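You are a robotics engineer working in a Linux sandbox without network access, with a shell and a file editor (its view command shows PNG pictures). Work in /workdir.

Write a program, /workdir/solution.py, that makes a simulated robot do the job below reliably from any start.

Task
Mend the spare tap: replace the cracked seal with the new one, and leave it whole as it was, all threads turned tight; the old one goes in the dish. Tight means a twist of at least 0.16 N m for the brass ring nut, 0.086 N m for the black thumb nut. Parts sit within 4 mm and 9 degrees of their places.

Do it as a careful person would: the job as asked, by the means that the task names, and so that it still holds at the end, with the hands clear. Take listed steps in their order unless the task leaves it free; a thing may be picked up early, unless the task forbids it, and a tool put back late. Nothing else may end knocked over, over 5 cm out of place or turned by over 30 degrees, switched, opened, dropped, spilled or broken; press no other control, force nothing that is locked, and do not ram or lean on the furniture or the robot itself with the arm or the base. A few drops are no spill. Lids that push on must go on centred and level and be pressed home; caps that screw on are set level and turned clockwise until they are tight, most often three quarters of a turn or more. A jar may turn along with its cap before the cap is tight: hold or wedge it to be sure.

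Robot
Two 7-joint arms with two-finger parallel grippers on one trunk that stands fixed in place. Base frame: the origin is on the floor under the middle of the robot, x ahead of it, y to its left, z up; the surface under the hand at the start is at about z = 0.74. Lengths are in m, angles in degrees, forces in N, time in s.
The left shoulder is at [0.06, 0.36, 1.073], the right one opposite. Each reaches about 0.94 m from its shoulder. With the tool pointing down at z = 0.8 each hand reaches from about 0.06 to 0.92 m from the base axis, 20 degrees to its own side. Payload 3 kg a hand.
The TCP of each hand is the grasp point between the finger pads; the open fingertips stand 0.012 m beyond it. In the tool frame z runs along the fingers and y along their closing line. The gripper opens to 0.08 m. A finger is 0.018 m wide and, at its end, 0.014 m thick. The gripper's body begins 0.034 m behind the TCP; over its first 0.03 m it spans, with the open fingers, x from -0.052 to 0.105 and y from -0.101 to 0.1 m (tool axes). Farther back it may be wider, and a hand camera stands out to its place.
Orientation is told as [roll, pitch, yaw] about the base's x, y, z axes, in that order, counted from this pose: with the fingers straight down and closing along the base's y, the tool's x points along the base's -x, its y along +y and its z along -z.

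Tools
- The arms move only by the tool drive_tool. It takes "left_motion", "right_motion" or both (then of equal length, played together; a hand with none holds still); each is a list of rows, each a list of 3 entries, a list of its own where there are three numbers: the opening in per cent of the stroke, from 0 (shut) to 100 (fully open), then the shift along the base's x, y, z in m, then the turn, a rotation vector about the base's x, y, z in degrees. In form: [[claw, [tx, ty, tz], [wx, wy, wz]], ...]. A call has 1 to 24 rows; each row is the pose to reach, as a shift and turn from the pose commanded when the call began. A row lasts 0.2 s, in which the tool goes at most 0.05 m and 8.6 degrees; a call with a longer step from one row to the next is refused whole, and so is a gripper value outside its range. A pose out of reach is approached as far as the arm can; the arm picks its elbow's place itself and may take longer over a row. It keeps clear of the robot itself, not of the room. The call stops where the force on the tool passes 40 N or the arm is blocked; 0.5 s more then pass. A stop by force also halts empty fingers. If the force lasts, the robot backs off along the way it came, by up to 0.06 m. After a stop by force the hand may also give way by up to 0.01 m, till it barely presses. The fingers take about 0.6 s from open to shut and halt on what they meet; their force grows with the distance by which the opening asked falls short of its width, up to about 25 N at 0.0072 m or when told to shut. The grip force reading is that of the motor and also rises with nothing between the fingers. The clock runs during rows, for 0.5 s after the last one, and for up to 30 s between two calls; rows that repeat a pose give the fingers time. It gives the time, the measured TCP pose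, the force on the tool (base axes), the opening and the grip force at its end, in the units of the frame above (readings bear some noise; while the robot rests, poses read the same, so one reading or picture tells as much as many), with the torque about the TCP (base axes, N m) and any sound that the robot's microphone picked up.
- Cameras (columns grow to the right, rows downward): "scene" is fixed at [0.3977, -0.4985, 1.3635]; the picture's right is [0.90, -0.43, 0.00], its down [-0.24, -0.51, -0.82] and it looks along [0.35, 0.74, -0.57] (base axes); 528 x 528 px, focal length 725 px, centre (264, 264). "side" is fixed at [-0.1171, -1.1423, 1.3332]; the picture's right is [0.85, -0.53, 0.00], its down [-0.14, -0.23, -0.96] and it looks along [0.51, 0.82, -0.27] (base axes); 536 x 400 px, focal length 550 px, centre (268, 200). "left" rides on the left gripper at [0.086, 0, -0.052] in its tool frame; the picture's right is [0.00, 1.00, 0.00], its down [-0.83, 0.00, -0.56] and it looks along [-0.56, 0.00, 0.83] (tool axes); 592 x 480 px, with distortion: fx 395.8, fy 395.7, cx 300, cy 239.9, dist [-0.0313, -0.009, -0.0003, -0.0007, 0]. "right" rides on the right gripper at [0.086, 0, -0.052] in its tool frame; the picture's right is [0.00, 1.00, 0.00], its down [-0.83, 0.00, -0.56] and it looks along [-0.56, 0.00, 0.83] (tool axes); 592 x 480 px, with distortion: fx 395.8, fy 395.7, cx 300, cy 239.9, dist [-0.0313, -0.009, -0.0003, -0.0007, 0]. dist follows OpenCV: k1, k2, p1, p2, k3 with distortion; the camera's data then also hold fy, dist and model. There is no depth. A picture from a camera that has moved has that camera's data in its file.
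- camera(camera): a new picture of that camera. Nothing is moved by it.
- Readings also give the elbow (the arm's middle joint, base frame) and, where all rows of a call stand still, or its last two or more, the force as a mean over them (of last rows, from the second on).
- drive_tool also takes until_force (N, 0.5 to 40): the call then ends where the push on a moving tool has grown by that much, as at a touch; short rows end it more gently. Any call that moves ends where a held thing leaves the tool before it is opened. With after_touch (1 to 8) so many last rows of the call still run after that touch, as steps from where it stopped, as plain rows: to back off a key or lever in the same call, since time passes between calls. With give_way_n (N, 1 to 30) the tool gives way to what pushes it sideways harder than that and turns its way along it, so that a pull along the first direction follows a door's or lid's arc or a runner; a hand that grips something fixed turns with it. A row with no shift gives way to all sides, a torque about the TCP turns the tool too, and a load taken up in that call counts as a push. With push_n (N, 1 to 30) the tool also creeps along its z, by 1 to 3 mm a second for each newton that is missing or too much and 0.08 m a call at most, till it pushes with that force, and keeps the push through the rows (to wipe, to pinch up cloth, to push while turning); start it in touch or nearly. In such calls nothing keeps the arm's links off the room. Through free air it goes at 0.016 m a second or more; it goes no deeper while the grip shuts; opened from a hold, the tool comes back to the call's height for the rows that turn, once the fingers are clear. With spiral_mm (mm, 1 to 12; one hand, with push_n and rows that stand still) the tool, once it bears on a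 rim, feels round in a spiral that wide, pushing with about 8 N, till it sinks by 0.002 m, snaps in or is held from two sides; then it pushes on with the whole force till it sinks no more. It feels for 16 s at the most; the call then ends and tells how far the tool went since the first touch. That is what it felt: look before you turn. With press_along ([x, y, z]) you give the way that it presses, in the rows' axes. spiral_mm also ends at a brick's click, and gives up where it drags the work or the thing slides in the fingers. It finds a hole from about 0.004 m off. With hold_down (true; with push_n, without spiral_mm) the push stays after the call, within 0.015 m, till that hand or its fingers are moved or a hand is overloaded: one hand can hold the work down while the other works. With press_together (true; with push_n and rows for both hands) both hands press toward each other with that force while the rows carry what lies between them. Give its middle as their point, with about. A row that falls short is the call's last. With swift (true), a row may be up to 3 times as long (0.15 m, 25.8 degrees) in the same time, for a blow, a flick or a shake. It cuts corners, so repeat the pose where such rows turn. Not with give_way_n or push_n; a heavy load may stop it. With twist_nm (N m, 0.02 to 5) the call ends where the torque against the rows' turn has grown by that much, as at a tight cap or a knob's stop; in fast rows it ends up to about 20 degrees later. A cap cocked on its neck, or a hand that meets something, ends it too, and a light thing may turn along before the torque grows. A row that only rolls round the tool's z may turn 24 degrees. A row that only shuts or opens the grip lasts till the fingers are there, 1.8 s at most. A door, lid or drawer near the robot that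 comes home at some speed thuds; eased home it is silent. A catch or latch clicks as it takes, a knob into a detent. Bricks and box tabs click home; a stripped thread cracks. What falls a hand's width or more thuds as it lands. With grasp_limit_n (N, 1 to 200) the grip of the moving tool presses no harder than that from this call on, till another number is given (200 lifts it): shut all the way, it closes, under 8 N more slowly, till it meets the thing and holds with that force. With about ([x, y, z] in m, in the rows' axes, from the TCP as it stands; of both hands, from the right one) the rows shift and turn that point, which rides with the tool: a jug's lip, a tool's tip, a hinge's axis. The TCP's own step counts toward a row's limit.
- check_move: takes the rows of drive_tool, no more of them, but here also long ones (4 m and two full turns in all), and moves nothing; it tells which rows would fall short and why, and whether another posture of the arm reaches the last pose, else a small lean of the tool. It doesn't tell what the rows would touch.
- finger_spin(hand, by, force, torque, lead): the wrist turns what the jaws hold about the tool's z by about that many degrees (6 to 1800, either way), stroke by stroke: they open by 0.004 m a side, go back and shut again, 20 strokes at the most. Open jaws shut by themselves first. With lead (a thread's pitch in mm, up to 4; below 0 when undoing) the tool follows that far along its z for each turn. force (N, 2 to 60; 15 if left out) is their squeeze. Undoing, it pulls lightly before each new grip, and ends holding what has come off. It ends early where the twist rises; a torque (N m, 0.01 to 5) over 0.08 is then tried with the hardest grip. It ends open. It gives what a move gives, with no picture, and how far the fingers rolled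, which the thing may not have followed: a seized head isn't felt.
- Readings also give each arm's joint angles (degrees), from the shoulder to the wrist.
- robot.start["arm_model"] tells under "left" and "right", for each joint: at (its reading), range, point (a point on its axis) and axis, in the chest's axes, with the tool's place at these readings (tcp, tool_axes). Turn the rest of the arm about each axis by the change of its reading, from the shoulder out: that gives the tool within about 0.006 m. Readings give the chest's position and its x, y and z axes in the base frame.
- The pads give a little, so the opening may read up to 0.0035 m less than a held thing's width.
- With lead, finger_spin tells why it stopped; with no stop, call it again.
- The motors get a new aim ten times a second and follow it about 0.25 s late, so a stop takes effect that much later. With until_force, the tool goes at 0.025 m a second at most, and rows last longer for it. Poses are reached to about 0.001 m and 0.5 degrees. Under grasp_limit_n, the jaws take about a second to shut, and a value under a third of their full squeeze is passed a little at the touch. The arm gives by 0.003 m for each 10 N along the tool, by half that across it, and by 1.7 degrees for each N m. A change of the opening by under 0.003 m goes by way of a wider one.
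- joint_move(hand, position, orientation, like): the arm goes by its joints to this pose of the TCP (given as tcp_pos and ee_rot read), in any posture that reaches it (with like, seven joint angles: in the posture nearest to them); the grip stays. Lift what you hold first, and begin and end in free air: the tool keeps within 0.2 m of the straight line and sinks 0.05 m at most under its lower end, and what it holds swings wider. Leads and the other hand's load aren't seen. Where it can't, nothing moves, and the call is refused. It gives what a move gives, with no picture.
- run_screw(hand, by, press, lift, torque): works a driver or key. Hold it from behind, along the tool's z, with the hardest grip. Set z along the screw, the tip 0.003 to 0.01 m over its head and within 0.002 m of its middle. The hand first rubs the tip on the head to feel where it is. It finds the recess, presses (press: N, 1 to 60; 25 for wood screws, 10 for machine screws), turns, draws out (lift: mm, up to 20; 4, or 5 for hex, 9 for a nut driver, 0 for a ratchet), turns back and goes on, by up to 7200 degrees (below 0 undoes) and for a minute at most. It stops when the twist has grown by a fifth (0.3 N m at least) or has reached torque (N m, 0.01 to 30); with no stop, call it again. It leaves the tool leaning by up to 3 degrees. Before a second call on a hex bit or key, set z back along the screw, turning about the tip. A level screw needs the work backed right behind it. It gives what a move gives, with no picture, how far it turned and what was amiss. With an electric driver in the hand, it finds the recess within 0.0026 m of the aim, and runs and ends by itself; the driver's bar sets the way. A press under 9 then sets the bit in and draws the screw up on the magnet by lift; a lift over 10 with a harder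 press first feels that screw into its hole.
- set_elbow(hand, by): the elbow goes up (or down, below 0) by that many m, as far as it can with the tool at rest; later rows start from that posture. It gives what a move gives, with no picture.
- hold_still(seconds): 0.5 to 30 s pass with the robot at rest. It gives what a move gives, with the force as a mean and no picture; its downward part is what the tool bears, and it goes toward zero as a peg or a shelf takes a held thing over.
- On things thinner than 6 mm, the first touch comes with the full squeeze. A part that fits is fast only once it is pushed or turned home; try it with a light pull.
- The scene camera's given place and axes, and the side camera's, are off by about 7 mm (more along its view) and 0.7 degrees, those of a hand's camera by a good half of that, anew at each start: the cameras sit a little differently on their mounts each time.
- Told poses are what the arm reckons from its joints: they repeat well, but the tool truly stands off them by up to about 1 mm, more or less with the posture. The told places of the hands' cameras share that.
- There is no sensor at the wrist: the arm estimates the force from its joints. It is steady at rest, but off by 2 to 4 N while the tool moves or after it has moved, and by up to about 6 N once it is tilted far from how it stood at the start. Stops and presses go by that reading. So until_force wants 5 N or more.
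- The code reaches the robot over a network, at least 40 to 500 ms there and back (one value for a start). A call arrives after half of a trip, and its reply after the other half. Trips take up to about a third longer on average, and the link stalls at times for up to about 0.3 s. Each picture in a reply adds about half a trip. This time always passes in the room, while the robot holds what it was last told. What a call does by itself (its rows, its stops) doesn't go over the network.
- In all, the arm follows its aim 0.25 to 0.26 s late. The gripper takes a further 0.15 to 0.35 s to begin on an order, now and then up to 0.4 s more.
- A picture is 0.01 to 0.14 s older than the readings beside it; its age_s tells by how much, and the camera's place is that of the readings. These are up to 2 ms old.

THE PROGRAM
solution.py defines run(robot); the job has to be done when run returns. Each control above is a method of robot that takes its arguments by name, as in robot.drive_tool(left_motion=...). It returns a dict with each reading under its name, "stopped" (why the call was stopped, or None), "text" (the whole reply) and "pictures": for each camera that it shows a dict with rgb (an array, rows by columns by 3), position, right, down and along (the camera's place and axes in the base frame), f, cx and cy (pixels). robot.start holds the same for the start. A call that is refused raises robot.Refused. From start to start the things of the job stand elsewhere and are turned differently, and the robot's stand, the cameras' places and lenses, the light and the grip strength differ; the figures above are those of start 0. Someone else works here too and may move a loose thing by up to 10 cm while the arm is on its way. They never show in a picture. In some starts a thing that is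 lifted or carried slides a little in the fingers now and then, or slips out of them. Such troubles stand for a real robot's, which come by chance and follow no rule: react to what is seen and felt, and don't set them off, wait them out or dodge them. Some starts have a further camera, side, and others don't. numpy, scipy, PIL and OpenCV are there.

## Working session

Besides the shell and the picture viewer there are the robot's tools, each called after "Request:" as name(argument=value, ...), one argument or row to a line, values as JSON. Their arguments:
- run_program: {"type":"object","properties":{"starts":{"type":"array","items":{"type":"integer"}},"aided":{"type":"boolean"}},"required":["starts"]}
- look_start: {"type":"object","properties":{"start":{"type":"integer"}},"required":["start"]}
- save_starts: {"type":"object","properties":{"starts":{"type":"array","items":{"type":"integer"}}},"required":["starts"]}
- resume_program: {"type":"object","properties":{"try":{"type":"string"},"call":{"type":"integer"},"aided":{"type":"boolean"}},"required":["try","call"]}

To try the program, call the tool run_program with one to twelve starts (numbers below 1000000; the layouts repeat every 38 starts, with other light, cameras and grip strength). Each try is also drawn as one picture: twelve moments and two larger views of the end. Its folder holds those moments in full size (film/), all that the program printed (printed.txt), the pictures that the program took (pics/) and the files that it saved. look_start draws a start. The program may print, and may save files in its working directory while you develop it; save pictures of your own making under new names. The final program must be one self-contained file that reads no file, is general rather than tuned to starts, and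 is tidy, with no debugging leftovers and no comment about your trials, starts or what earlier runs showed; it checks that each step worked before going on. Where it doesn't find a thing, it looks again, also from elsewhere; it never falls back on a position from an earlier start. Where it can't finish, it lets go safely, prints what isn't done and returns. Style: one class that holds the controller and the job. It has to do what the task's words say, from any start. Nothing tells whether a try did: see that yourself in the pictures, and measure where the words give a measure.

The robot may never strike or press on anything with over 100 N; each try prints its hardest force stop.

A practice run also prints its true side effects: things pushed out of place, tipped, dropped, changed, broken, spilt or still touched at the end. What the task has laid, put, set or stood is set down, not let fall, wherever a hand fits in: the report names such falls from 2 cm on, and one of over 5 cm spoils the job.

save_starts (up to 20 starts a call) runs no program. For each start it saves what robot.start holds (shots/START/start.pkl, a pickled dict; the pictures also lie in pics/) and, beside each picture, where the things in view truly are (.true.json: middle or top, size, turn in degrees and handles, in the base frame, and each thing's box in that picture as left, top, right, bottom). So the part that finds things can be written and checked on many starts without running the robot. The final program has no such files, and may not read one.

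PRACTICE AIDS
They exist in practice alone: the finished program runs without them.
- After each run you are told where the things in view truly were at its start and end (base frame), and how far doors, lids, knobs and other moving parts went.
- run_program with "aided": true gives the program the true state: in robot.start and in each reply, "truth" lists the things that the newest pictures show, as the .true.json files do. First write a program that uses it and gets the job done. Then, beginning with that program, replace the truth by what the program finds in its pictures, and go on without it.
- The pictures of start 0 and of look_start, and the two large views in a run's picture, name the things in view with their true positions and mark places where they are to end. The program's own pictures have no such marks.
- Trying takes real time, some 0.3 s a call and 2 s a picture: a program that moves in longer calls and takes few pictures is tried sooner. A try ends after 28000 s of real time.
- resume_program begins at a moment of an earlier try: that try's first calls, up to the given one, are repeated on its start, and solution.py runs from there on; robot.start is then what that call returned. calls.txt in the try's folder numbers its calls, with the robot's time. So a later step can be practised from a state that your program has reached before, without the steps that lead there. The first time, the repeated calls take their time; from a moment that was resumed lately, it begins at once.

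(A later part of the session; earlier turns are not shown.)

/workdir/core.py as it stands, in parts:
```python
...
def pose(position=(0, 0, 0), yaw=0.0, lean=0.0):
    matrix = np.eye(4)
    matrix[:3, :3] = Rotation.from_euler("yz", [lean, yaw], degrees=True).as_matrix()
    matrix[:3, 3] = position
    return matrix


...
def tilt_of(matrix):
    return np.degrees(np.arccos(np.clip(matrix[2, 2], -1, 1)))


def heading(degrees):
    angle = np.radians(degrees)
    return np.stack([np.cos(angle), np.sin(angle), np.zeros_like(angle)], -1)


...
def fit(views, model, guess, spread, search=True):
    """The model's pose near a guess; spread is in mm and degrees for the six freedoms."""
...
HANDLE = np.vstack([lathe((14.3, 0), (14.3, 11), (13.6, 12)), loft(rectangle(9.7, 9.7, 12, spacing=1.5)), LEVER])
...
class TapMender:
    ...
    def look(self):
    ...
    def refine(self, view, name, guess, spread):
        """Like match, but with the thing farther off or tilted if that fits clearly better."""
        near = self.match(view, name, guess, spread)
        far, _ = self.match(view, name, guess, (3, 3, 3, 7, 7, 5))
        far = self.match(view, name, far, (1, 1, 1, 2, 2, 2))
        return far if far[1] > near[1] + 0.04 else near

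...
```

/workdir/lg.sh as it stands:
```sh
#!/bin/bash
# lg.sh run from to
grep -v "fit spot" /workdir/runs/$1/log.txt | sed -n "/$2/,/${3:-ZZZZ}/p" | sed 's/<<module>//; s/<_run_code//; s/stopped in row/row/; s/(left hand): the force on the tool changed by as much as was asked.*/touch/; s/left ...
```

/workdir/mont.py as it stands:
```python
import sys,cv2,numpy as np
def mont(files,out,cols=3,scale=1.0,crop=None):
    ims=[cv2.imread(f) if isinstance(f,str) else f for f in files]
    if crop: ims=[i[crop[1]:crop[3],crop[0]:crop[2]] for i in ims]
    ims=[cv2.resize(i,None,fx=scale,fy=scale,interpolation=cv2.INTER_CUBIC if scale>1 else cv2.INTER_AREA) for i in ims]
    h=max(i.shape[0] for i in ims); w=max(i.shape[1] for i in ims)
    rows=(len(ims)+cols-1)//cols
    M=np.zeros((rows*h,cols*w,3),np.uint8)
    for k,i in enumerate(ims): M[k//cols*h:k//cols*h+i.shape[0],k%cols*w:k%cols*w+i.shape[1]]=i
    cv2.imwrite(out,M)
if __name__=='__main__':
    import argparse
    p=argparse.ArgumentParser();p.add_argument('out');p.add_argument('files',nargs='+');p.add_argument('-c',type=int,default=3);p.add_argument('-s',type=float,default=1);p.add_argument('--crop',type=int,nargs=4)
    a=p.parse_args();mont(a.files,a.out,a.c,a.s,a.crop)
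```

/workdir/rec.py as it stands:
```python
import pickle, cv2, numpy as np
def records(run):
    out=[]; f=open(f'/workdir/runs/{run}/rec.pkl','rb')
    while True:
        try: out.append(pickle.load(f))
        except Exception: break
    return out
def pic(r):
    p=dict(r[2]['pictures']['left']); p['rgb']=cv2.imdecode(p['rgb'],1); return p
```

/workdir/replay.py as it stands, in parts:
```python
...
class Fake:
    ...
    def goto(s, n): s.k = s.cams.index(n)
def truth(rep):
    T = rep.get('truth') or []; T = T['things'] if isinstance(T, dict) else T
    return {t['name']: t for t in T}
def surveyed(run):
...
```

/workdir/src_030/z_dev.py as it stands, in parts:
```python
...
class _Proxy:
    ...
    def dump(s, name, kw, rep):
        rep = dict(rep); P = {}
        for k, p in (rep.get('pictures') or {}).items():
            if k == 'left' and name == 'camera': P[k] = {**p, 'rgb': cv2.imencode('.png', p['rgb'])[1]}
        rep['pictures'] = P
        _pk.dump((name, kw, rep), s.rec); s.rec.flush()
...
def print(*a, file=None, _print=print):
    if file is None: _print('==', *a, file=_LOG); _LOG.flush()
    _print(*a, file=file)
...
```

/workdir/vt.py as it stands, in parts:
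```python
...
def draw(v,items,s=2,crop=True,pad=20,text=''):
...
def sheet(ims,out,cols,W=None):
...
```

View /workdir/runs/032_start0/pics/088_left.png

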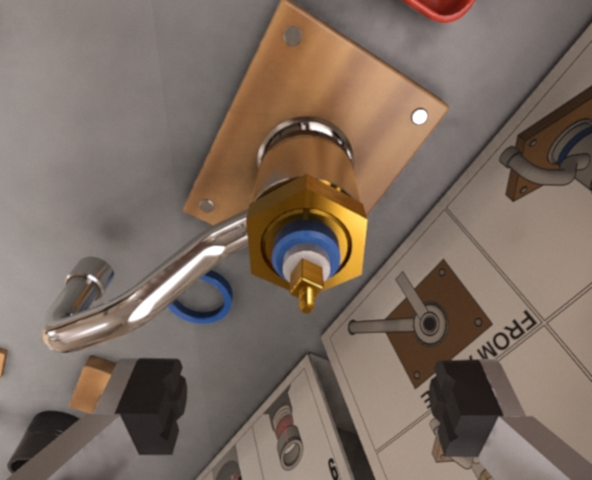

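View /workdir/runs/032_start19/film.png

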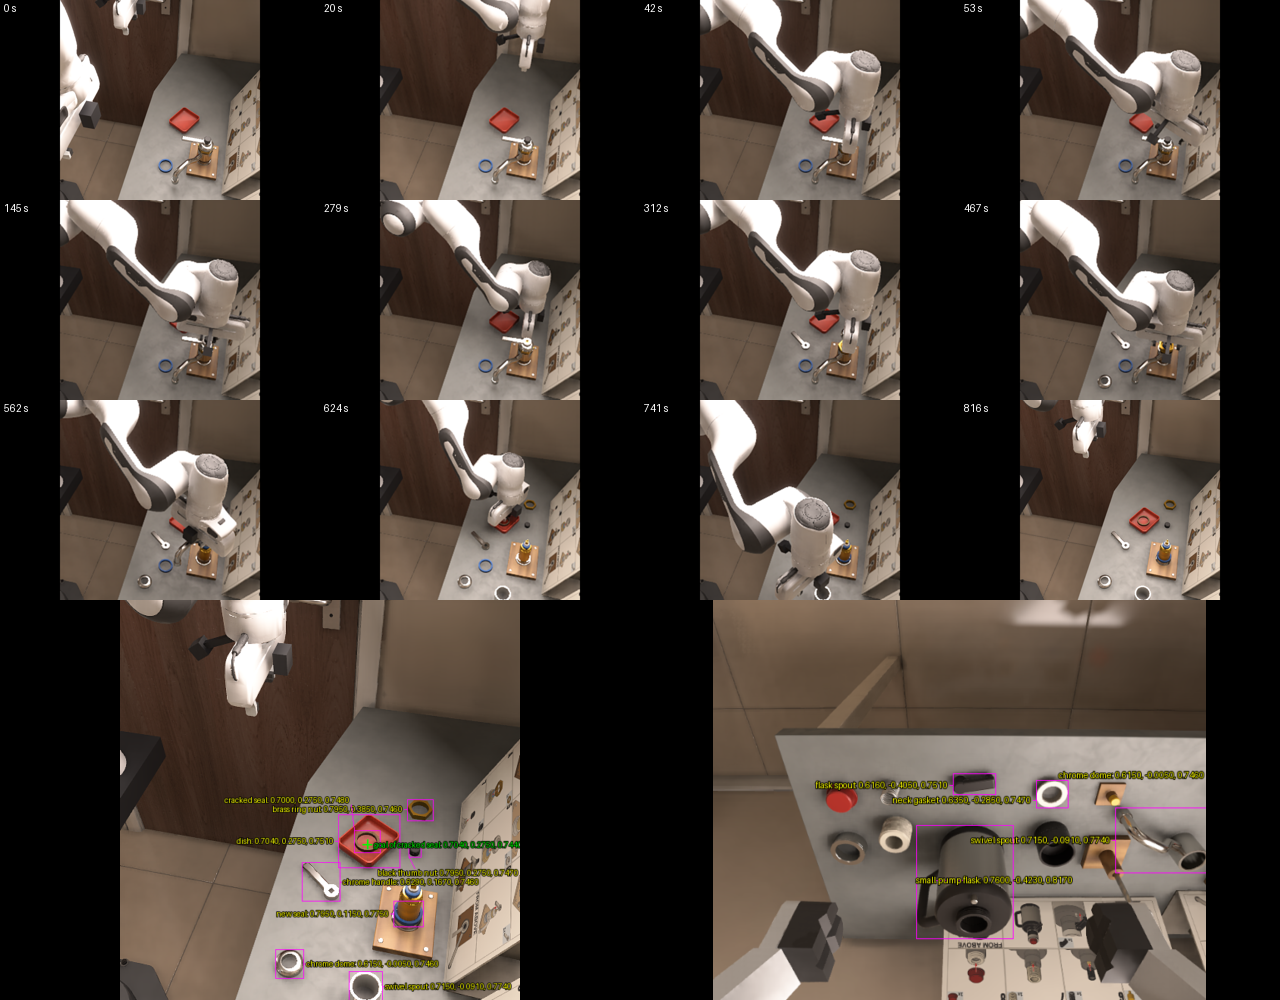

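```bash
cd /workdir && python3 -c "
from rec import *
R=records('032_start0'); a=[pic(R[n])['rgb'][...,::-1] for n in (86,88)]
R=records('032_start19'); c=[i for i,r in enumerate(R) if r[0]=='camera']; print(c[-16:]); b=[pic(R[n])['rgb'][...,::-1] for n in c[-2:]]
cv2.imwrite('tmp.png',np.vstack([np.hstack(a),np.hstack(b)]))
"; W=170 ./lg.sh 032_start19 "fit the spout" "" | grep -v "fit pointing" | head -40
```

```text
[162, 165, 171, 174, 177, 181, 183, 187, 189, 193, 195, 199, 201, 203, 207, 209]
== fit the spout
#175 716s move n24 p[707.9 61.2 940.3] r[-0.3 0.2 -44.3] F[-1 1 -2] Tz0.05 w50.2 
#176 720s move n14 p[737.2 -32.5 847.2] r[0.1 0 -120.4] F[-1 0 -2] Tz-0.02 w50.2 
#177 LOOK look<pick<fetch
 fit match SPOUT [764.5 19.4 740.3] y-119.7 t0 q0.15 d[-0.7 4.6 -0.1]
 fit match SPOUT [764.2 14.9 740.5] y-121.4 t1.4 q0.13 d[-1.1 0 0.1]
 fit match SPOUT [765.5 12.4 740.1] y-115.9 t6.8 q0.15 d[0.2 -2.5 -0.3]
 fit match SPOUT [765.4 12.8 739.7] y-115.9 t8.8 q0.16 d[-0 0.4 -0.5]
 fit resembles TUBE [746.1 -36.8 739.1] y-118.6 t0 q0.42 d[0.4 -0.2 0]
 fit resembles TUBE [754.2 -19.6 740.4] y-118 t0 q0.45 d[-0.1 0.1 -0]
 fit match SPOUT [745.7 -36.6 739] y-118.3 t0 q0.45 d[-0 -0.1 -1.4]
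 fit match SPOUT [745.3 -37.1 738.7] y-118.3 t0.6 q0.46 d[-0.4 -0.5 -0.5]
 fit match SPOUT [745.3 -37.2 738.6] y-118.3 t0.6 q0.46 d[-0.5 -0.6 -0.5]
 fit match SPOUT [745.4 -37.2 738.6] y-117.9 t0.6 q0.46 d[0 -0 -0]
 fit resembles TUBE [746.1 -36.8 740.4] y-118.6 t0 q0.41 d[0.4 -0.2 -0]
 fit match SPOUT [754.2 -19.9 740.5] y-118.1 t0 q0.23 d[-0.1 -0.2 0.1]
 fit match SPOUT [754.2 -20.2 739.9] y-118.1 t0.3 q0.23 d[-0.1 -0.6 -0.5]
 fit match SPOUT [754 -19.8 741.2] y-118 t1.4 q0.24 d[-0.2 -0.2 0.8]
 fit match SPOUT [754.1 -19.8 741.3] y-118 t1.4 q0.24 d[0 0 0]
== there is no room to take hold of the spout
#178 726s set_opening<back_off n1 p[737.1 -32.5 847.4] r[0.1 0 -120.4] F[-1 0 -3] Tz-0.02 w62.4 
#179 731s back_off n10 until=20 p[737.3 -32.3 940.8] r[0.1 0 -120.4] F[-1 -0 -2] Tz-0.03 w62.4 
#180 733s move n8 p[705.5 45.3 990.2] r[-0.1 -0.1 -90] F[-2 1 -0] Tz0.12 w62.4 
#181 LOOK look<search<fetch
 fit resembles TUBE [642.5 -237.7 740.8] y-12.7 t0 q0.23 d[0 -0 0]
 fit resembles TUBE [728.3 -271.7 739.9] y-92 t0 q0.19 d[-0.1 0 -0.1]
 fit resembles TUBE [745.3 -35.4 740.2] y-117.5 t0 q0.31 d[0.1 -0 0]
#182 741s move n12 p[705.1 -68.9 910.6] r[-0.2 0.1 -33.8] F[-2 0 -0] Tz-0.11 w62.4 
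#183 LOOK look<inspect<search
 fit match SPOUT [745.9 -36.3 739.1] y-117.5 t0 q0.47 d[0.6 -1 -1.3]
 fit match SPOUT [746.5 -36.6 738.5] y-117.5 t0.5 q0.49 d[1.3 -1.2 -1.7]
 fit match SPOUT [746.6 -36.6 738.4] y-117.5 t0.6 q0.49 d[1.3 -1.3 -1.8]
 fit match SPOUT [746.6 -36.6 738.3] y-117.6 t0.6 q0.49 d[0 -0 -0]
 fit resembles TUBE [745.8 -35.9 740.1] y-117.7 t0 q0.39 d[-0.1 0.4 -0.3]
== there is no room to take hold of the spout
#184 743s set_opening<back_off n1 p[705.1 -68.8 910.9] r[-0.2 0 -33.9] F[-2 0 -1] Tz-0.11 w74.2 
#185 745s back_off n3 until=20 p[705.3 -68.8 940.3] r[-0.2 0 -33.9] F[-1 0 -0] Tz0.00 w74.2 
#186 748s move n12 p[706.3 44.4 990.9] r[-0.2 -0.1 -90.1] F[-0 -1 -0] Tz-0.15 w74.2 
#187 LOOK look<search<fetch
 fit resembles TUBE [642.5 -237.3 740.7] y-13.1 t0 q0.26 d[0 -0 0]
```

View /workdir/tmp.png

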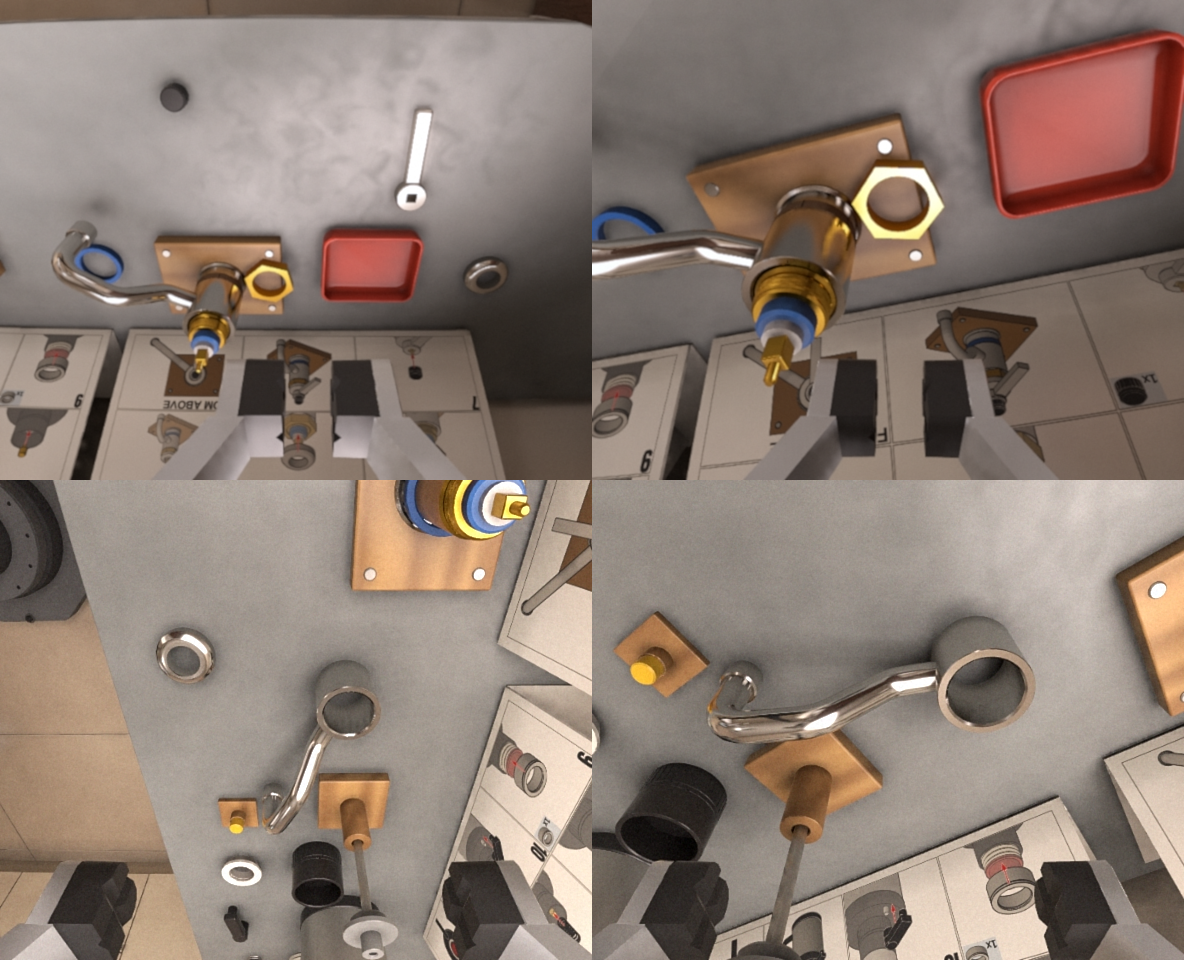

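```bash
cd /workdir && W=190 ./lg.sh 032_start24 "^#126 " "^#132 " | grep -v "^ fit"; W=190 ./lg.sh 032_start16 "^#53 " "^#59 "| grep -v "^ fit"; W=190 ./lg.sh 032_start33 "^#193 " "^#201 "| grep -v "^ fit";  W=190 ./lg.sh 032_start16 "^#201 " "^#207 "| grep -v "^ fit"; grep -n "could not be picked" runs/032_start24/log.txt
```

```text
#126 621s move n9 p[732.6 279.9 831.6] r[0.2 49.9 120.1] F[2 -1 -2] Tz0.03 w47.8 
 T cracked seal [735 275 820] y-92 t1 f0.815
#127 LOOK look<set_down<park
#128 623s move n3 p[732.1 279.5 781.4] r[0.2 49.9 120.1] F[-0 -3 -2] Tz0.19 w47.8 
 T cracked seal [735 275 770] y-92 t1 f0.765
#129 625s feel n7 p[732.5 279 756.4] r[0.4 49.6 120.2] F[2 -3 2] Tz0.21 w47.8 
 T cracked seal [735 274 745] y-92 t1 f0.74
#130 626s set_opening n1 p[731.5 279.4 754.9] r[0.3 49.6 120.2] F[0 -0 0] Tz0.20 w65 STOP row 1 (left hand): the force on the tool passed its limit at 40 N (the readings
 T cracked seal [735 274 744] y-92 t0 f0.74
#131 627s move n3 p[731.7 279.5 830.3] r[0.3 49.6 120.2] F[1 -2 -1] Tz0.01 w65 
#132 LOOK look<park<remove
#53 287s move n11 p[785 385.9 829.6] r[0 -0.1 0.4] F[-3 0 -2] Tz0.07 w27.1 
 T handle [751 385 820] y-90 t2 f0.812
#54 LOOK look<set_down<park
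#55 288s move n3 p[785.6 385.2 779.7] r[0.3 2.4 -0.1] F[-2 0 -4] Tz-0.02 w27.1 
 T handle [751 385 771] y-90 t0 f0.765
#56 290s feel n7 p[785.7 385.4 754.4] r[0.2 2.4 -0.1] F[-1 -1 -1] Tz0.05 w27.1 
 T handle [751 385 746] y-90 t0 f0.74
#57 292s set_opening n1 p[785.5 385.5 753.3] r[0.2 2.4 -0.1] F[-2 -0 -1] Tz0.07 w43 STOP row 1 (left hand): the force on the tool passed its limit at 40 N (the readings
#58 293s move n3 p[785.5 385.4 828.4] r[0.2 2.4 -0.1] F[-1 -1 -3] Tz-0.16 w43 
#59 LOOK look<park<remove
#193 LOOK look<lower_onto_post<put_on_post
#194 749s move n2 p[793.4 113.6 895.5] r[-0.2 -0.4 60.4] F[1 0 -0] Tz-0.05 w44.5 
 T ring nut [794 115 887] y30 t0 f0.881
#195 752s feel n11 p[793.4 113.7 854.5] r[-0.2 -0.4 60.4] F[0 0 -1] Tz0.10 w44.5 
 T ring nut [794 115 846] y30 t0 f0.84
#196 757s wiggle n24 p[794 113.2 852.3] r[-0.2 -0.4 60.4] F[-0 1 -1] Tz-0.05 w44.5 
 T ring nut [795 115 844] y30 t0 f0.838
#197 759s wiggle n24 p[794 113.8 851.3] r[0.3 -0.3 60.4] F[0 0 -0] Tz0.07 w44.5 STOP row 5 (left hand): the force on the tool passed its limit at 40 N (the readings
 T ring nut [795 115 843] y30 t1 f0.836
#198 759s feel n1 p[794.1 113.7 849.9] r[-0.1 -0.2 60.4] F[1 -1 1] Tz-0.08 w44.5 
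 T ring nut [795 115 841] y30 t0 f0.835
#199 LOOK look<lower_onto_post<put_on_post
#200 766s start_thread n24 p[795.7 116.9 849] r[0 -0.3 -119.8] F[4 -0 1] Tz0.14 w44.5 
 T ring nut [795 115 840] y-150 t0 f0.834
#201 767s resists_pull n3 p[795.6 116.9 849] r[0.1 -0.3 -119.8] F[13 -5 -8] Tz0.12 w44.5 
#201 760s move n2 p[794.8 113.6 895.9] r[-0.4 0.1 59.8] F[-1 -0 -4] Tz-0.06 w44.3 
 T ring nut [795 114 888] y30 t0 f0.881
#202 762s feel n11 p[794.6 113.6 854.4] r[-0.4 0.1 59.8] F[-1 0 -2] Tz0.11 w44.3 
 T ring nut [795 114 846] y30 t0 f0.84
#203 768s wiggle n24 p[794.6 113 851.9] r[-0.4 0 59.8] F[0 -1 -2] Tz-0.05 w44.3 
 T ring nut [795 114 844] y30 t0 f0.838
#204 769s wiggle n24 p[795 114.3 851] r[0 -0.2 59.9] F[-1 0 -2] Tz0.06 w44.3 STOP row 5 (left hand): the force on the tool passed its limit at 40 N (the readings
 T ring nut [795 115 843] y30 t0 f0.837
#205 770s feel n1 p[794.4 114.2 849.7] r[-0.3 0.1 59.9] F[0 2 -2] Tz0.05 w44.3 
 T ring nut [795 115 841] y30 t0 f0.835
#206 LOOK look<lower_onto_post<put_on_post
#207 776s start_thread n24 p[795.9 116.5 848.9] r[-0.1 0.1 -120.1] F[6 -2 -3] Tz0.08 w44.3 
806:==   the handle could not be picked up
```

```bash
cd /workdir && sed -n '640,830p' runs/032_start24/log.txt | grep -v "fit spot\|fit pointing" | cut -c1-150 | awk '/^#|^==| T /{print;next} /HANDLE|LEVER/{n++; if(n%1==0)print}' | sed 's/<<module>//; s/\.0\b//g; s/  */ /g' | head -90
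```

```text
#204 770s move<pick<fetch left_=3 p[644.7 404.7 773.7] r[0.1 0 -0.4] F[0 -1 -2] Tz-0.03 w66.8 
#205 772s feel<pick<fetch left_=5 until=7 p[644.7 405 753.9] r[0.1 0 -0.4] F[0 -3 -1] Tz0.05 w66.8 
#206 774s shut<close_on<pick left_=1 grasp=200 p[644.6 404.9 754] r[0.1 0 -0.4] F[0 -2 -0] Tz0.07 w44.2 
#207 775s move<pick<fetch left_=2 p[644.8 405.1 784.5] r[0.1 0 -0.4] F[2 -3 1] Tz-0.09 w44.2 
 T brass ring nut [644 405 776] y-30 t0 foot 0.77
#208 778s move<travel<lower_onto_post left_=15 p[796.2 114.9 908.7] r[0.1 0.1 59.9] F[2 -3 -0] Tz-0.03 w44.2 
 T brass ring nut [796 114 901] y30 t0 foot 0.895
#209 LOOK look<lower_onto_post<put_on_post
 T brass ring nut [796 115 901] y30 t0 foot 0.895
#210 780s move<lower_onto_post<put_on_post left_=2 p[794.3 114.4 895.7] r[0.2 0.1 59.9] F[-1 -4 -1] Tz0.08 w44.2 
 T brass ring nut [794 114 888] y30 t0 foot 0.882
#211 783s feel<lower_onto_post<put_on_post left_=11 until=7 p[794.7 114.4 854.7] r[0.1 0.1 59.9] F[-0 -2 -2] Tz0.14 w44.2 
 T brass ring nut [795 114 847] y30 t0 foot 0.84
#212 788s wiggle<lower_onto_post<put_on_post left_=24 p[795.4 114.4 852] r[0.1 0.1 59.8] F[1 -1 -1] Tz0.12 w44.2 
 T brass ring nut [795 114 844] y30 t0 foot 0.838
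#213 794s wiggle<lower_onto_post<put_on_post left_=24 p[795.2 115 849.8] r[0.2 0 59.9] F[1 -1 3] Tz0.04 w44.2 
 T brass ring nut [795 115 841] y30 t0 foot 0.835
#214 LOOK look<lower_onto_post<put_on_post
#215 800s start_thread<put_on_post<install left_=24 p[795 114.2 848.8] r[0.2 0 -120.2] F[-5 -4 4] Tz0.04 w44.2 
 T brass ring nut [795 115 840] y-150 t0 foot 0.834
#216 801s resists_pull<start_thread<put_on_post left_=3 p[794.9 114.2 848.8] r[0.2 0 -120.2] F[-1 -5 -5] Tz0.03 w44.2 
#217 802s resists_pull<start_thread<put_on_post left_=3 p[795 114.2 848.8] r[0.2 0 -120.2] F[-4 -4 3] Tz0.02 w44.2 
#218 804s set_opening<let_go<put_on_post left_=1 p[794.9 114.3 848.7] r[0.2 0 -120.3] F[1 -2 -0] Tz0.08 w66.3 
#219 805s move<grip_nut<tighten left_=2 p[796.4 115.7 879.8] r[0.2 0 -120.3] F[0 -4 -1] Tz0.02 w66.3 
#220 810s move<travel<grip_nut left_=21 p[795.6 115.4 879.7] r[-0.2 0.1 0.1] F[2 -3 -0] Tz0.16 w66.3 
#221 LOOK look<grip_nut<tighten
#222 813s move<grip_nut<tighten left_=9 p[795.9 115.1 872.9] r[0 0 59.7] F[3 -3 -0] Tz0.05 w66.3 
#223 815s feel<grip_nut<tighten left_=7 until=7 p[796 115.4 848.5] r[0 0 59.6] F[-1 -2 1] Tz-0.04 w66.3 
#224 860s spin<tighten<install by=720 lead=1.5 torqu=0.3 force=15 p[795.1 114.6 845.3] r[0.5 0.2 -120.2] F[-1 -3 0] Tz0.08 w67.6 ['fingers rolled: 720
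 T brass ring nut [795 115 837] y-150 t0 foot 0.831
#225 915s spin<tighten<install by=720 lead=1.5 torqu=0.3 force=15 p[794.8 114.5 842.6] r[1.1 0.7 -120.8] F[1 -2 -0] Tz-0.10 w67.6 ['fingers rolled: 72
 T brass ring nut [795 115 834] y-151 t0 foot 0.828
#226 967s spin<tighten<install by=720 lead=1.5 torqu=0.3 force=15 p[794.9 115 840.4] r[0.5 -0.8 -61.5] F[0 -3 -2] Tz-0.10 w67.6 ['fingers rolled: 54
 T new seal [795 114 776] y52 t1 foot 0.771
 T swivel spout [758 63 813] y-126 t2 foot 0.776
 T brass ring nut [795 115 832] y29 t0 foot 0.826
#227 969s set_opening<tighten<install left_=1 p[794.9 115 840.4] r[0.4 -0.8 -61.5] F[1 -3 -1] Tz-0.11 w66.8 
#228 970s move<grip_nut<tighten left_=2 p[794.7 114.8 872] r[0.5 -0.8 -61.5] F[-0 -3 -3] Tz0.02 w66.8 
#229 973s move<travel<grip_nut left_=13 p[795.2 115.1 871.2] r[0.2 -0.1 -0.2] F[1 -1 -1] Tz0.04 w66.8 
#230 LOOK look<grip_nut<tighten
#231 976s move<grip_nut<tighten left_=9 p[795.6 114.8 865.1] r[0 0.1 58.8] F[1 -4 0] Tz-0.03 w66.8 
#232 978s feel<grip_nut<tighten left_=7 until=7 p[795.4 114.8 840.4] r[0.1 0.1 58.7] F[2 -2 1] Tz0.21 w66.8 
#233 979s shut<wrench<proves_tight left_=1 grasp=200 p[795.2 114.9 840.3] r[0.1 0.1 58.7] F[1 -2 0] Tz0.17 w44.2 
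#234 980s wrench<proves_tight<tighten left_=24 twist=0.5 p[795.1 114.8 840.3] r[0.2 0.1 58.3] F[-3 -3 1] Tz0.09 w44.5 STOP stopped in row 3 (left han
#235 982s set_opening<wrench<proves_tight left_=1 p[795.1 114.8 840.3] r[0.2 0.1 58.8] F[2 -2 0] Tz0.14 w66.3 
#236 983s move<check_seat<install left_=3 p[795 114.9 920.4] r[0.1 0.1 58.8] F[1 -2 1] Tz-0.07 w66.3 
#237 LOOK look<check_seat<install
== fit the dome
#238 987s move<travel<pick left_=13 p[595.7 315.1 829.2] r[-0.1 0.2 0.2] F[0 -2 0] Tz0.00 w62.4 
#239 LOOK look<pick<fetch
#240 988s move<pick<fetch left_=3 p[595.1 315.3 773.9] r[-0.1 0.2 0.2] F[0 -1 2] Tz0.03 w62.4 
#241 990s feel<pick<fetch left_=5 until=7 p[595.5 315.1 753.5] r[-0.1 0.2 0.2] F[1 -3 2] Tz0.03 w62.4 
#242 992s shut<close_on<pick left_=1 grasp=200 p[595.5 315.1 753.6] r[-0.2 -0.2 0.2] F[-1 -3 -0] Tz0.03 w46 
#243 993s move<pick<fetch left_=2 p[596 314.9 784.4] r[-0.2 -0.2 0.2] F[0 -2 1] Tz0.13 w46 
 T chrome dome [594 315 777] y-90 t0 foot 0.771
#244 996s move<travel<lower_onto_post left_=14 p[795.8 114.9 908.4] r[-0.2 -0.2 0.2] F[-1 -2 0] Tz0.02 w46 
 T chrome dome [794 115 901] y-90 t0 foot 0.895
#245 LOOK look<lower_onto_post<put_on_post
#246 997s move<lower_onto_post<put_on_post left_=2 p[795.3 114.3 895.7] r[-0.3 -0.5 -0.2] F[-1 -3 0] Tz0.08 w46 
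 T chrome dome [794 114 888] y-91 t0 foot 0.882
#247 1000s feel<lower_onto_post<put_on_post left_=9 until=7 p[795.5 114.4 862.4] r[-0.3 -0.5 -0.2] F[1 -4 0] Tz0.13 w46 
 T chrome dome [794 115 855] y-91 t0 foot 0.848
#248 1005s wiggle<lower_onto_post<put_on_post left_=24 p[795.9 113.6 859.4] r[-0.3 -0.5 -0.2] F[-1 -3 0] Tz0.04 w46 
 T chrome dome [795 114 852] y-91 t0 foot 0.846
#249 1011s wiggle<lower_onto_post<put_on_post left_=24 p[796 113.9 856.1] r[-0.3 -0.5 -0.2] F[1 -3 -0] Tz0.05 w46 
 T chrome dome [795 114 849] y-91 t0 foot 0.842
#250 1012s feel<lower_onto_post<put_on_post left_=2 until=7 p[796.5 114.5 852.2] r[-0.3 -0.5 -0.1] F[-1 -0 2] Tz0.07 w46 ['heard: snap'] 
 T chrome dome [795 115 845] y-91 t0 foot 0.838
#251 LOOK look<lower_onto_post<put_on_post
#252 1013s set_opening<let_go<put_on_post left_=1 p[795.5 114.2 850.5] r[-0.3 -0.5 -0.1] F[-1 -3 0] Tz0.05 w62.1 
#253 1014s move<check_seat<install left_=3 p[795.7 114.2 920] r[-0.3 -0.6 -0.1] F[0 -4 -1] Tz-0.02 w62.1 
#254 LOOK look<check_seat<install
== fit the handle
#255 1018s move<travel<pick left_=13 p[795 415.1 827.8] r[2.9 -7.5 0.4] F[2 -1 -1] Tz-0.10 w50.2 
#256 LOOK look<pick<fetch
 fit match HANDLE [796.1 415.1 740.2] y-180.1 t0 q0.45 d[-1.2 -0.2 0]
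 fit match HANDLE [797.2 415.4 739.5] y-179.7 t7.8 q0.48 d[-0.1 0.1 0]
 fit match HANDLE [797.2 415.4 739.5] y-179.7 t7.7 q0.48 d[-0.1 0.1 0.1]
 fit match HANDLE [797.2 415.4 739.5] y-179.7 t7.7 q0.48 d[0 0 -0]
 fit resembles LEVER [796.2 415.1 740.1] y-180 t0 q0.33 d[0.1 0.1 -0.1]
#257 1020s move<travel<pick left_=5 p[796.1 415 828.9] r[0 0 0] F[0 -3 -1] Tz0.01 w50.2 
#258 LOOK look<pick<fetch
 fit match HANDLE [796 415.1 740.3] y-180.1 t0 q0.45 d[-0.1 0 0.1]
 fit match HANDLE [796.8 415.2 739.7] y-179.7 t5.1 q0.50 d[0.7 0.2 -0.5]
 fit match HANDLE [797 415.4 739.8] y-179.4 t7.7 q0.56 d[0.9 0.4 -0.4]
 fit match HANDLE [797 415.4 739.8] y-179.4 t7.9 q0.56 d[0 0 0]
 fit resembles LEVER [797 415.6 739.7] y-179.2 t7.9 q0.66 d[-0 0.1 -0.1]
#259 1022s move<travel<pick left_=4 p[795.7 414.7 828.4] r[2.5 -7.5 0.1] F[1 -2 -1] Tz-0.08 w50.2 
#260 LOOK look<pick<fetch
 fit match HANDLE [796.3 415.1 740.1] y-180 t0 q0.47 d[-0.7 -0.3 -0.1]
```

```bash
cd /workdir && for r in 24 17 33 37 74 16 18 21; do echo == $r; grep -n "T chrome handle\|^== fit the handle\|^== take off the dome" runs/032_start$r/log.txt | sed -n '/take off the dome/,$p;' | head -4 | cut -c1-100;  grep -n "T chrome handle\|^== take off the dome" runs/032_start$r/log.txt | grep -B1 "take off the dome" | head -1; done; python3 -c "
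from rec import *
R=records('032_start24'); a=[pic(R[n])['rgb'][...,::-1] for n in (256,258)]
cv2.imwrite('tmp.png',np.hstack(a))
"
```

```text
== 24
245:== take off the dome
763:== fit the handle
826:      T chrome handle [760 415 746] y-90.0 t0 foot 0.74
828:      T chrome handle [761 415 776] y-90.0 t0 foot 0.77
236:      T chrome handle [761 415 746] y-90.0 t0 foot 0.74
== 17
252:== take off the dome
703:== fit the handle
715:      T chrome handle [630 157 746] y-30.0 t0 foot 0.74
751:      T chrome handle [629 157 776] y-30.0 t0 foot 0.769
243:      T chrome handle [628 155 746] y-30.0 t0 foot 0.74
== 33
251:== take off the dome
693:== fit the handle
704:      T chrome handle [590 159 746] y170.0 t0 foot 0.74
706:      T chrome handle [590 160 775] y170.0 t0 foot 0.769
242:      T chrome handle [591 159 746] y170.0 t0 foot 0.74
== 37
251:== take off the dome
729:== fit the handle
741:      T chrome handle [608 154 776] y-30.0 t0 foot 0.77
743:      T chrome handle [760 116 901] y-90.0 t0 foot 0.895
242:      T chrome handle [608 154 746] y-30.0 t0 foot 0.74
== 74
255:== take off the dome
771:== fit the handle
782:      T chrome handle [791 535 746] y-90.0 t0 foot 0.74
784:      T chrome handle [791 535 776] y-90.0 t0 foot 0.77
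247:      T chrome handle [792 535 746] y-90.0 t0 foot 0.74
== 16
247:== take off the dome
740:== fit the handle
752:      T chrome handle [751 385 776] y-90.0 t0 foot 0.769
754:      T chrome handle [761 115 900] y-90.0 t0 foot 0.894
238:      T chrome handle [751 385 746] y-90.0 t0 foot 0.74
== 18
250:== take off the dome
698:== fit the handle
709:      T chrome handle [671 364 746] y-90.0 t0 foot 0.74
711:      T chrome handle [671 365 776] y-90.0 t0 foot 0.77
241:      T chrome handle [671 365 746] y-90.0 t0 foot 0.74
== 21
251:== take off the dome
688:== fit the handle
699:      T chrome handle [621 466 746] y-89.0 t0 foot 0.74
701:      T chrome handle [621 465 776] y-89.0 t0 foot 0.77
242:      T chrome handle [621 465 746] y-90.0 t0 foot 0.74
```

View /workdir/tmp.png

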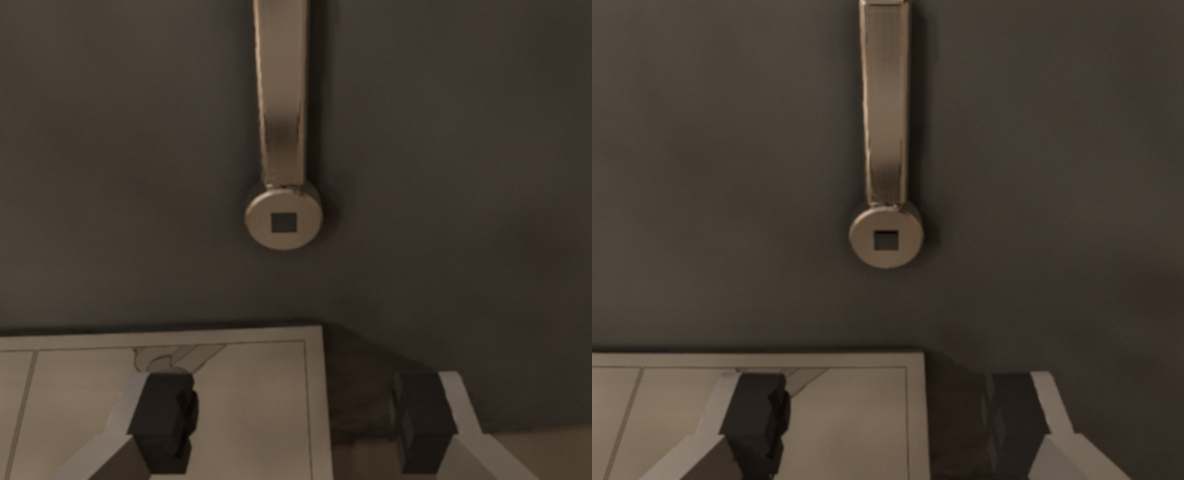

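```bash
cd /workdir && grep -h -A12 '"chrome handle"' shots/0/pics/*scene*.true.json | head -40; cat vt.py | head -40; for r in 24 17 33 37 74 16 18 21; do echo $r $(awk '/^== take off the handle/,/^== take off the dome/' runs/032_start$r/log.txt | grep LOOK | cut -d' ' -f1) / $(awk '/^== fit the handle/,/^== fit the thumb/' runs/032_start$r/log.txt | grep LOOK | cut -d' ' -f1); done
```

```text
{"time_s": 0.0, "things": [{"name": "new seal", "centre": [0.781, -0.02, 0.744], "size": [0.05, 0.05, 0.009], "yaw": -22.0, "tilt": 0, "foot_top_z": [0.74, 0.749], "box": [363, 411, 407, 448]}, {"name": "swivel spout", "centre": [0.759, 0.063, 0.814], "size": [0.176, 0.05, 0.069], "yaw": -125.0, "tilt": 1, "foot_top_z": [0.778, 0.85], "box": [318, 303, 359, 421]}, {"name": "chrome handle", "centre": [0.761, 0.115, 0.858], "size": [0.028, 0.096, 0.012], "yaw": -90.0, "tilt": 0, "foot_top_z": [0.852, 0.864], "box": [279, 277, 353, 309]}, {"name": "brass ring nut", "centre": [0.795, 0.115, 0.832], "size": [0.045, 0.052, 0.012], "yaw": -90.0, "tilt": 0, "foot_top_z": [0.826, 0.838], "box": [321, 300, 359, 319]}, {"name": "chrome dome", "centre": [0.795, 0.115, 0.845], "size": [0.047, 0.047, 0.012], "yaw": -90.0, "tilt": 0, "foot_top_z": [0.838, 0.851], "box": [321, 286, 360, 310]}, {"name": "black thumb nut", "centre": [0.795, 0.115, 0.871], "size": [0.021, 0.021, 0.014], "yaw": -90.0, "tilt": 0, "foot_top_z": [0.864, 0.878], "box": [333, 268, 351, 286]}, {"name": "cracked seal", "centre": [0.795, 0.115, 0.775], "size": [0.05, 0.05, 0.009], "yaw": -90.0, "tilt": 0, "foot_top_z": [0.771, 0.78], "box": [317, 337, 356, 353]}, {"name": "dish inside", "top": [0.776, 0.256, 0.744], "size": [0.09, 0.075], "yaw": -88.0}, {"name": "short siphon", "centre": [0.76, -0.17, 0.827], "size": [0.042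, 0.042, 0.146], "yaw": -90.0, "tilt": 0, "foot_top_z": [0.754, 0.9], "box": [450, 420, 499, 506]}, {"name": "air valve", "centre": [0.64, -0.19, 0.756], "size": [0.014, 0.014, 0.019], "yaw": -90.0, "tilt": 0, "foot_top_z": [0.747, 0.766]}, {"name": "wooden valve holder", "centre": [0.64, -0.19, 0.748], "size": [0.04, 0.04, 0.016], "yaw": -90.0, "tilt": 0, "foot_top_z": [0.74, 0.756]}, {"name": "wooden siphon holder", "centre": [0.76, -0.17, 0.77], "size": [0.07, 0.07, 0.06], "yaw": -90.0, "tilt": 0, "foot_top_z": [0.74, 0.8], "box": [402, 490, 488, 528]}, {"name": "pump chamber", "centre": [0.725, -0.27, 0.764], "size": [0.058, 0.058, 0.049], "yaw": -90.0, "tilt": 0, "foot_top_z": [0.74, 0.789]}, {"name": "neck gasket", "centre": [0.635, -0.285, 0.747], "size": [0.048, 0.048, 0.014], "yaw": -90.0, "tilt": 0, "foot_top_z": [0.74, 0.754]}, {"name": "dish", "centre": [0.776, 0.256, 0.751], "size": [0.1, 0.085, 0.022], "yaw": -88.0, "tilt": 0, "foot_top_z": [0.74, 0.762], "box": [236, 269, 315, 328]}]}
import sys,pickle,time
exec(open("/workdir/src/a_geom.py").read()+open("/workdir/src/b_models.py").read())
from mont import mont
np.set_printoptions(precision=2,suppress=True,linewidth=170)
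def ld(f,corr=None):
    d=pickle.load(open(f,'rb')); v=make_view(d['pic']); v.rgb=d['pic']['rgb']; v.d=d
    s=d['state']; H=np.eye(4); H[:3,:3]=Rotation.from_euler('xyz',s['left_ee_rot'],degrees=True).as_matrix(); H[:3,3]=s['left_tcp_pos']; v.hand=H
    if corr is not None: v.camera=v.told@nudged(np.eye(4),corr)
    T=d.get('truth') or []; T=T['things'] if isinstance(T,dict) else T
    v.truth={t['name']:t for t in T}
    return v
def draw(v,items,s=2,crop=True,pad=20,text=''):
    im=cv2.resize(v.rgb[...,::-1],None,fx=s,fy=s,interpolation=cv2.INTER_CUBIC)
    im=np.clip(255*(im/255.)**0.7,0,255).astype(np.uint8); allp=[]
    for m,W in items:
        p,_=visible(m,W,v.camera[:3,3]); uv=(project(v,placed(W,p))+0.5)*s-0.5; allp.append(uv)
        for u in uv: cv2.circle(im,(int(u[0]*16),int(u[1]*16)),12,(0,255,0),-1,cv2.LINE_AA,4)
    if crop:
        a=np.vstack(allp); lo=np.maximum(a.min(0)-pad*s,0).astype(int); hi=(a.max(0)+pad*s).astype(int); im=im[lo[1]:hi[1],lo[0]:hi[0]]
    im=cv2.rotate(im,cv2.ROTATE_180)
    if text: cv2.putText(im,text,(3,14),0,0.5,(0,255,255),1)
    return im
def sheet(ims,out,cols,W=None):
    W=W or 1800//cols
    ims=[cv2.resize(i,None,fx=min(W/i.shape[1],W/i.shape[0]),fy=min(W/i.shape[1],W/i.shape[0]),interpolation=cv2.INTER_AREA) for i in ims]
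    rows=[]
    for k in range(0,len(ims),cols):
        h=max(i.shape[0] for i in ims[k:k+cols]); r=np.zeros((h,W*cols,3),np.uint8)
        for j,i in enumerate(ims[k:k+cols]): r[:i.shape[0],j*W:j*W+min(W,i.shape[1])]=i[:,:W]
        rows.append(r)
    cv2.imwrite(out,np.vstack(rows))
def rz(pairs,r0,r1,z0,z1,d=0.1,xy=(0,0),S=3):
    "pairs: (view, pose). returns picture of circle scores"
    rs=np.arange(r0,r1,d); zs=np.arange(z1,z0,-d); out=np.zeros((len(zs),len(rs),3)); a=np.arange(0,360,5.); h=heading(a)
    for v,W in pairs:
        eye=(v.camera[:3,3]-W[:3,3])@W[:3,:3]-np.r_[xy,0]*MM; c=h@unit(eye*[1,1,0])
        for i,z in enumerate(zs):
            P=(rs[:,None,None]*h[None]+[xy[0],xy[1],z])*MM
            uv=project(v,placed(W,P)); t=unit(project(v,placed(W,P+heading(a+90)*1e-4))-uv); n=t@[[0,1],[-1,0]]
            def ac(uv):
24 #48 #54 #59 / #256 #258 #260 #262 #264 #266 #270 #272 #278 #284 #287
17 #48 #54 #59 / #241 #250 #253 #255 #261 #267 #270
33 #48 #54 #59 / #241 #247 #253 #256
37 #48 #54 #59 / #255 #261 #267 #270
74 #48 #54 #59 / #255 #261 #267 #270
16 #48 #54 #59 / #248 #254 #260 #263
18 #48 #54 #59 / #240 #246 #252 #255
21 #48 #54 #59 / #235 #241 #247 #250
```

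```bash
cd /workdir && cat > t13.py <<'E'
import re,sys
from replay import *
from core import *
from vt import draw,sheet
V=[]
for r,ns in (('24',(59,258,264)),('17',(59,241)),('33',(59,241)),('37',(59,255)),('16',(59,)),('18',(59,)),('21',(59,235))):
    run='032_start'+r; m=surveyed(run)
    for n in ns:
        m.robot.goto(n); v=m.look(); v.rgb=pic(m.robot.R[n])['rgb']
        T=truth(m.robot.R[n][2]).get('chrome handle')
        yaw=T['yaw']-90; c=np.r_[T['centre'][:2],m.tap[2,3]]-heading(yaw)*0.034
        W,q=fit([v],HANDLE,pose(c,yaw),(2,2,0.5,0,0,2)); W2,q2=m.refine(v,'handle',W,(2,2,2,3,3,3))
        print(r,n,round(q,2),round(q2,2),round(tilt_of(W2),1),flush=True); V.append((v,W))
pickle.dump(V,open('hv.pkl','wb'))
sheet([draw(v,[(HANDLE,W)],s=3) for v,W in V[:8]],'tmp.png',4,400)
E
python3 t13.py
```

```text
24 59 0.45 0.56 8.0
24 258 0.45 0.56 7.9
24 264 0.39 0.43 0.7
17 59 0.39 0.43 11.7
17 241 0.44 0.45 1.6
33 59 0.46 0.45 1.0
33 241 0.45 0.48 2.5
37 59 0.55 0.55 1.1
37 255 0.57 0.57 0.7
16 59 0.0 0.0 0.0
18 59 0.51 0.53 2.3
21 59 0.49 0.49 0.6
21 235 0.48 0.49 1.2
```

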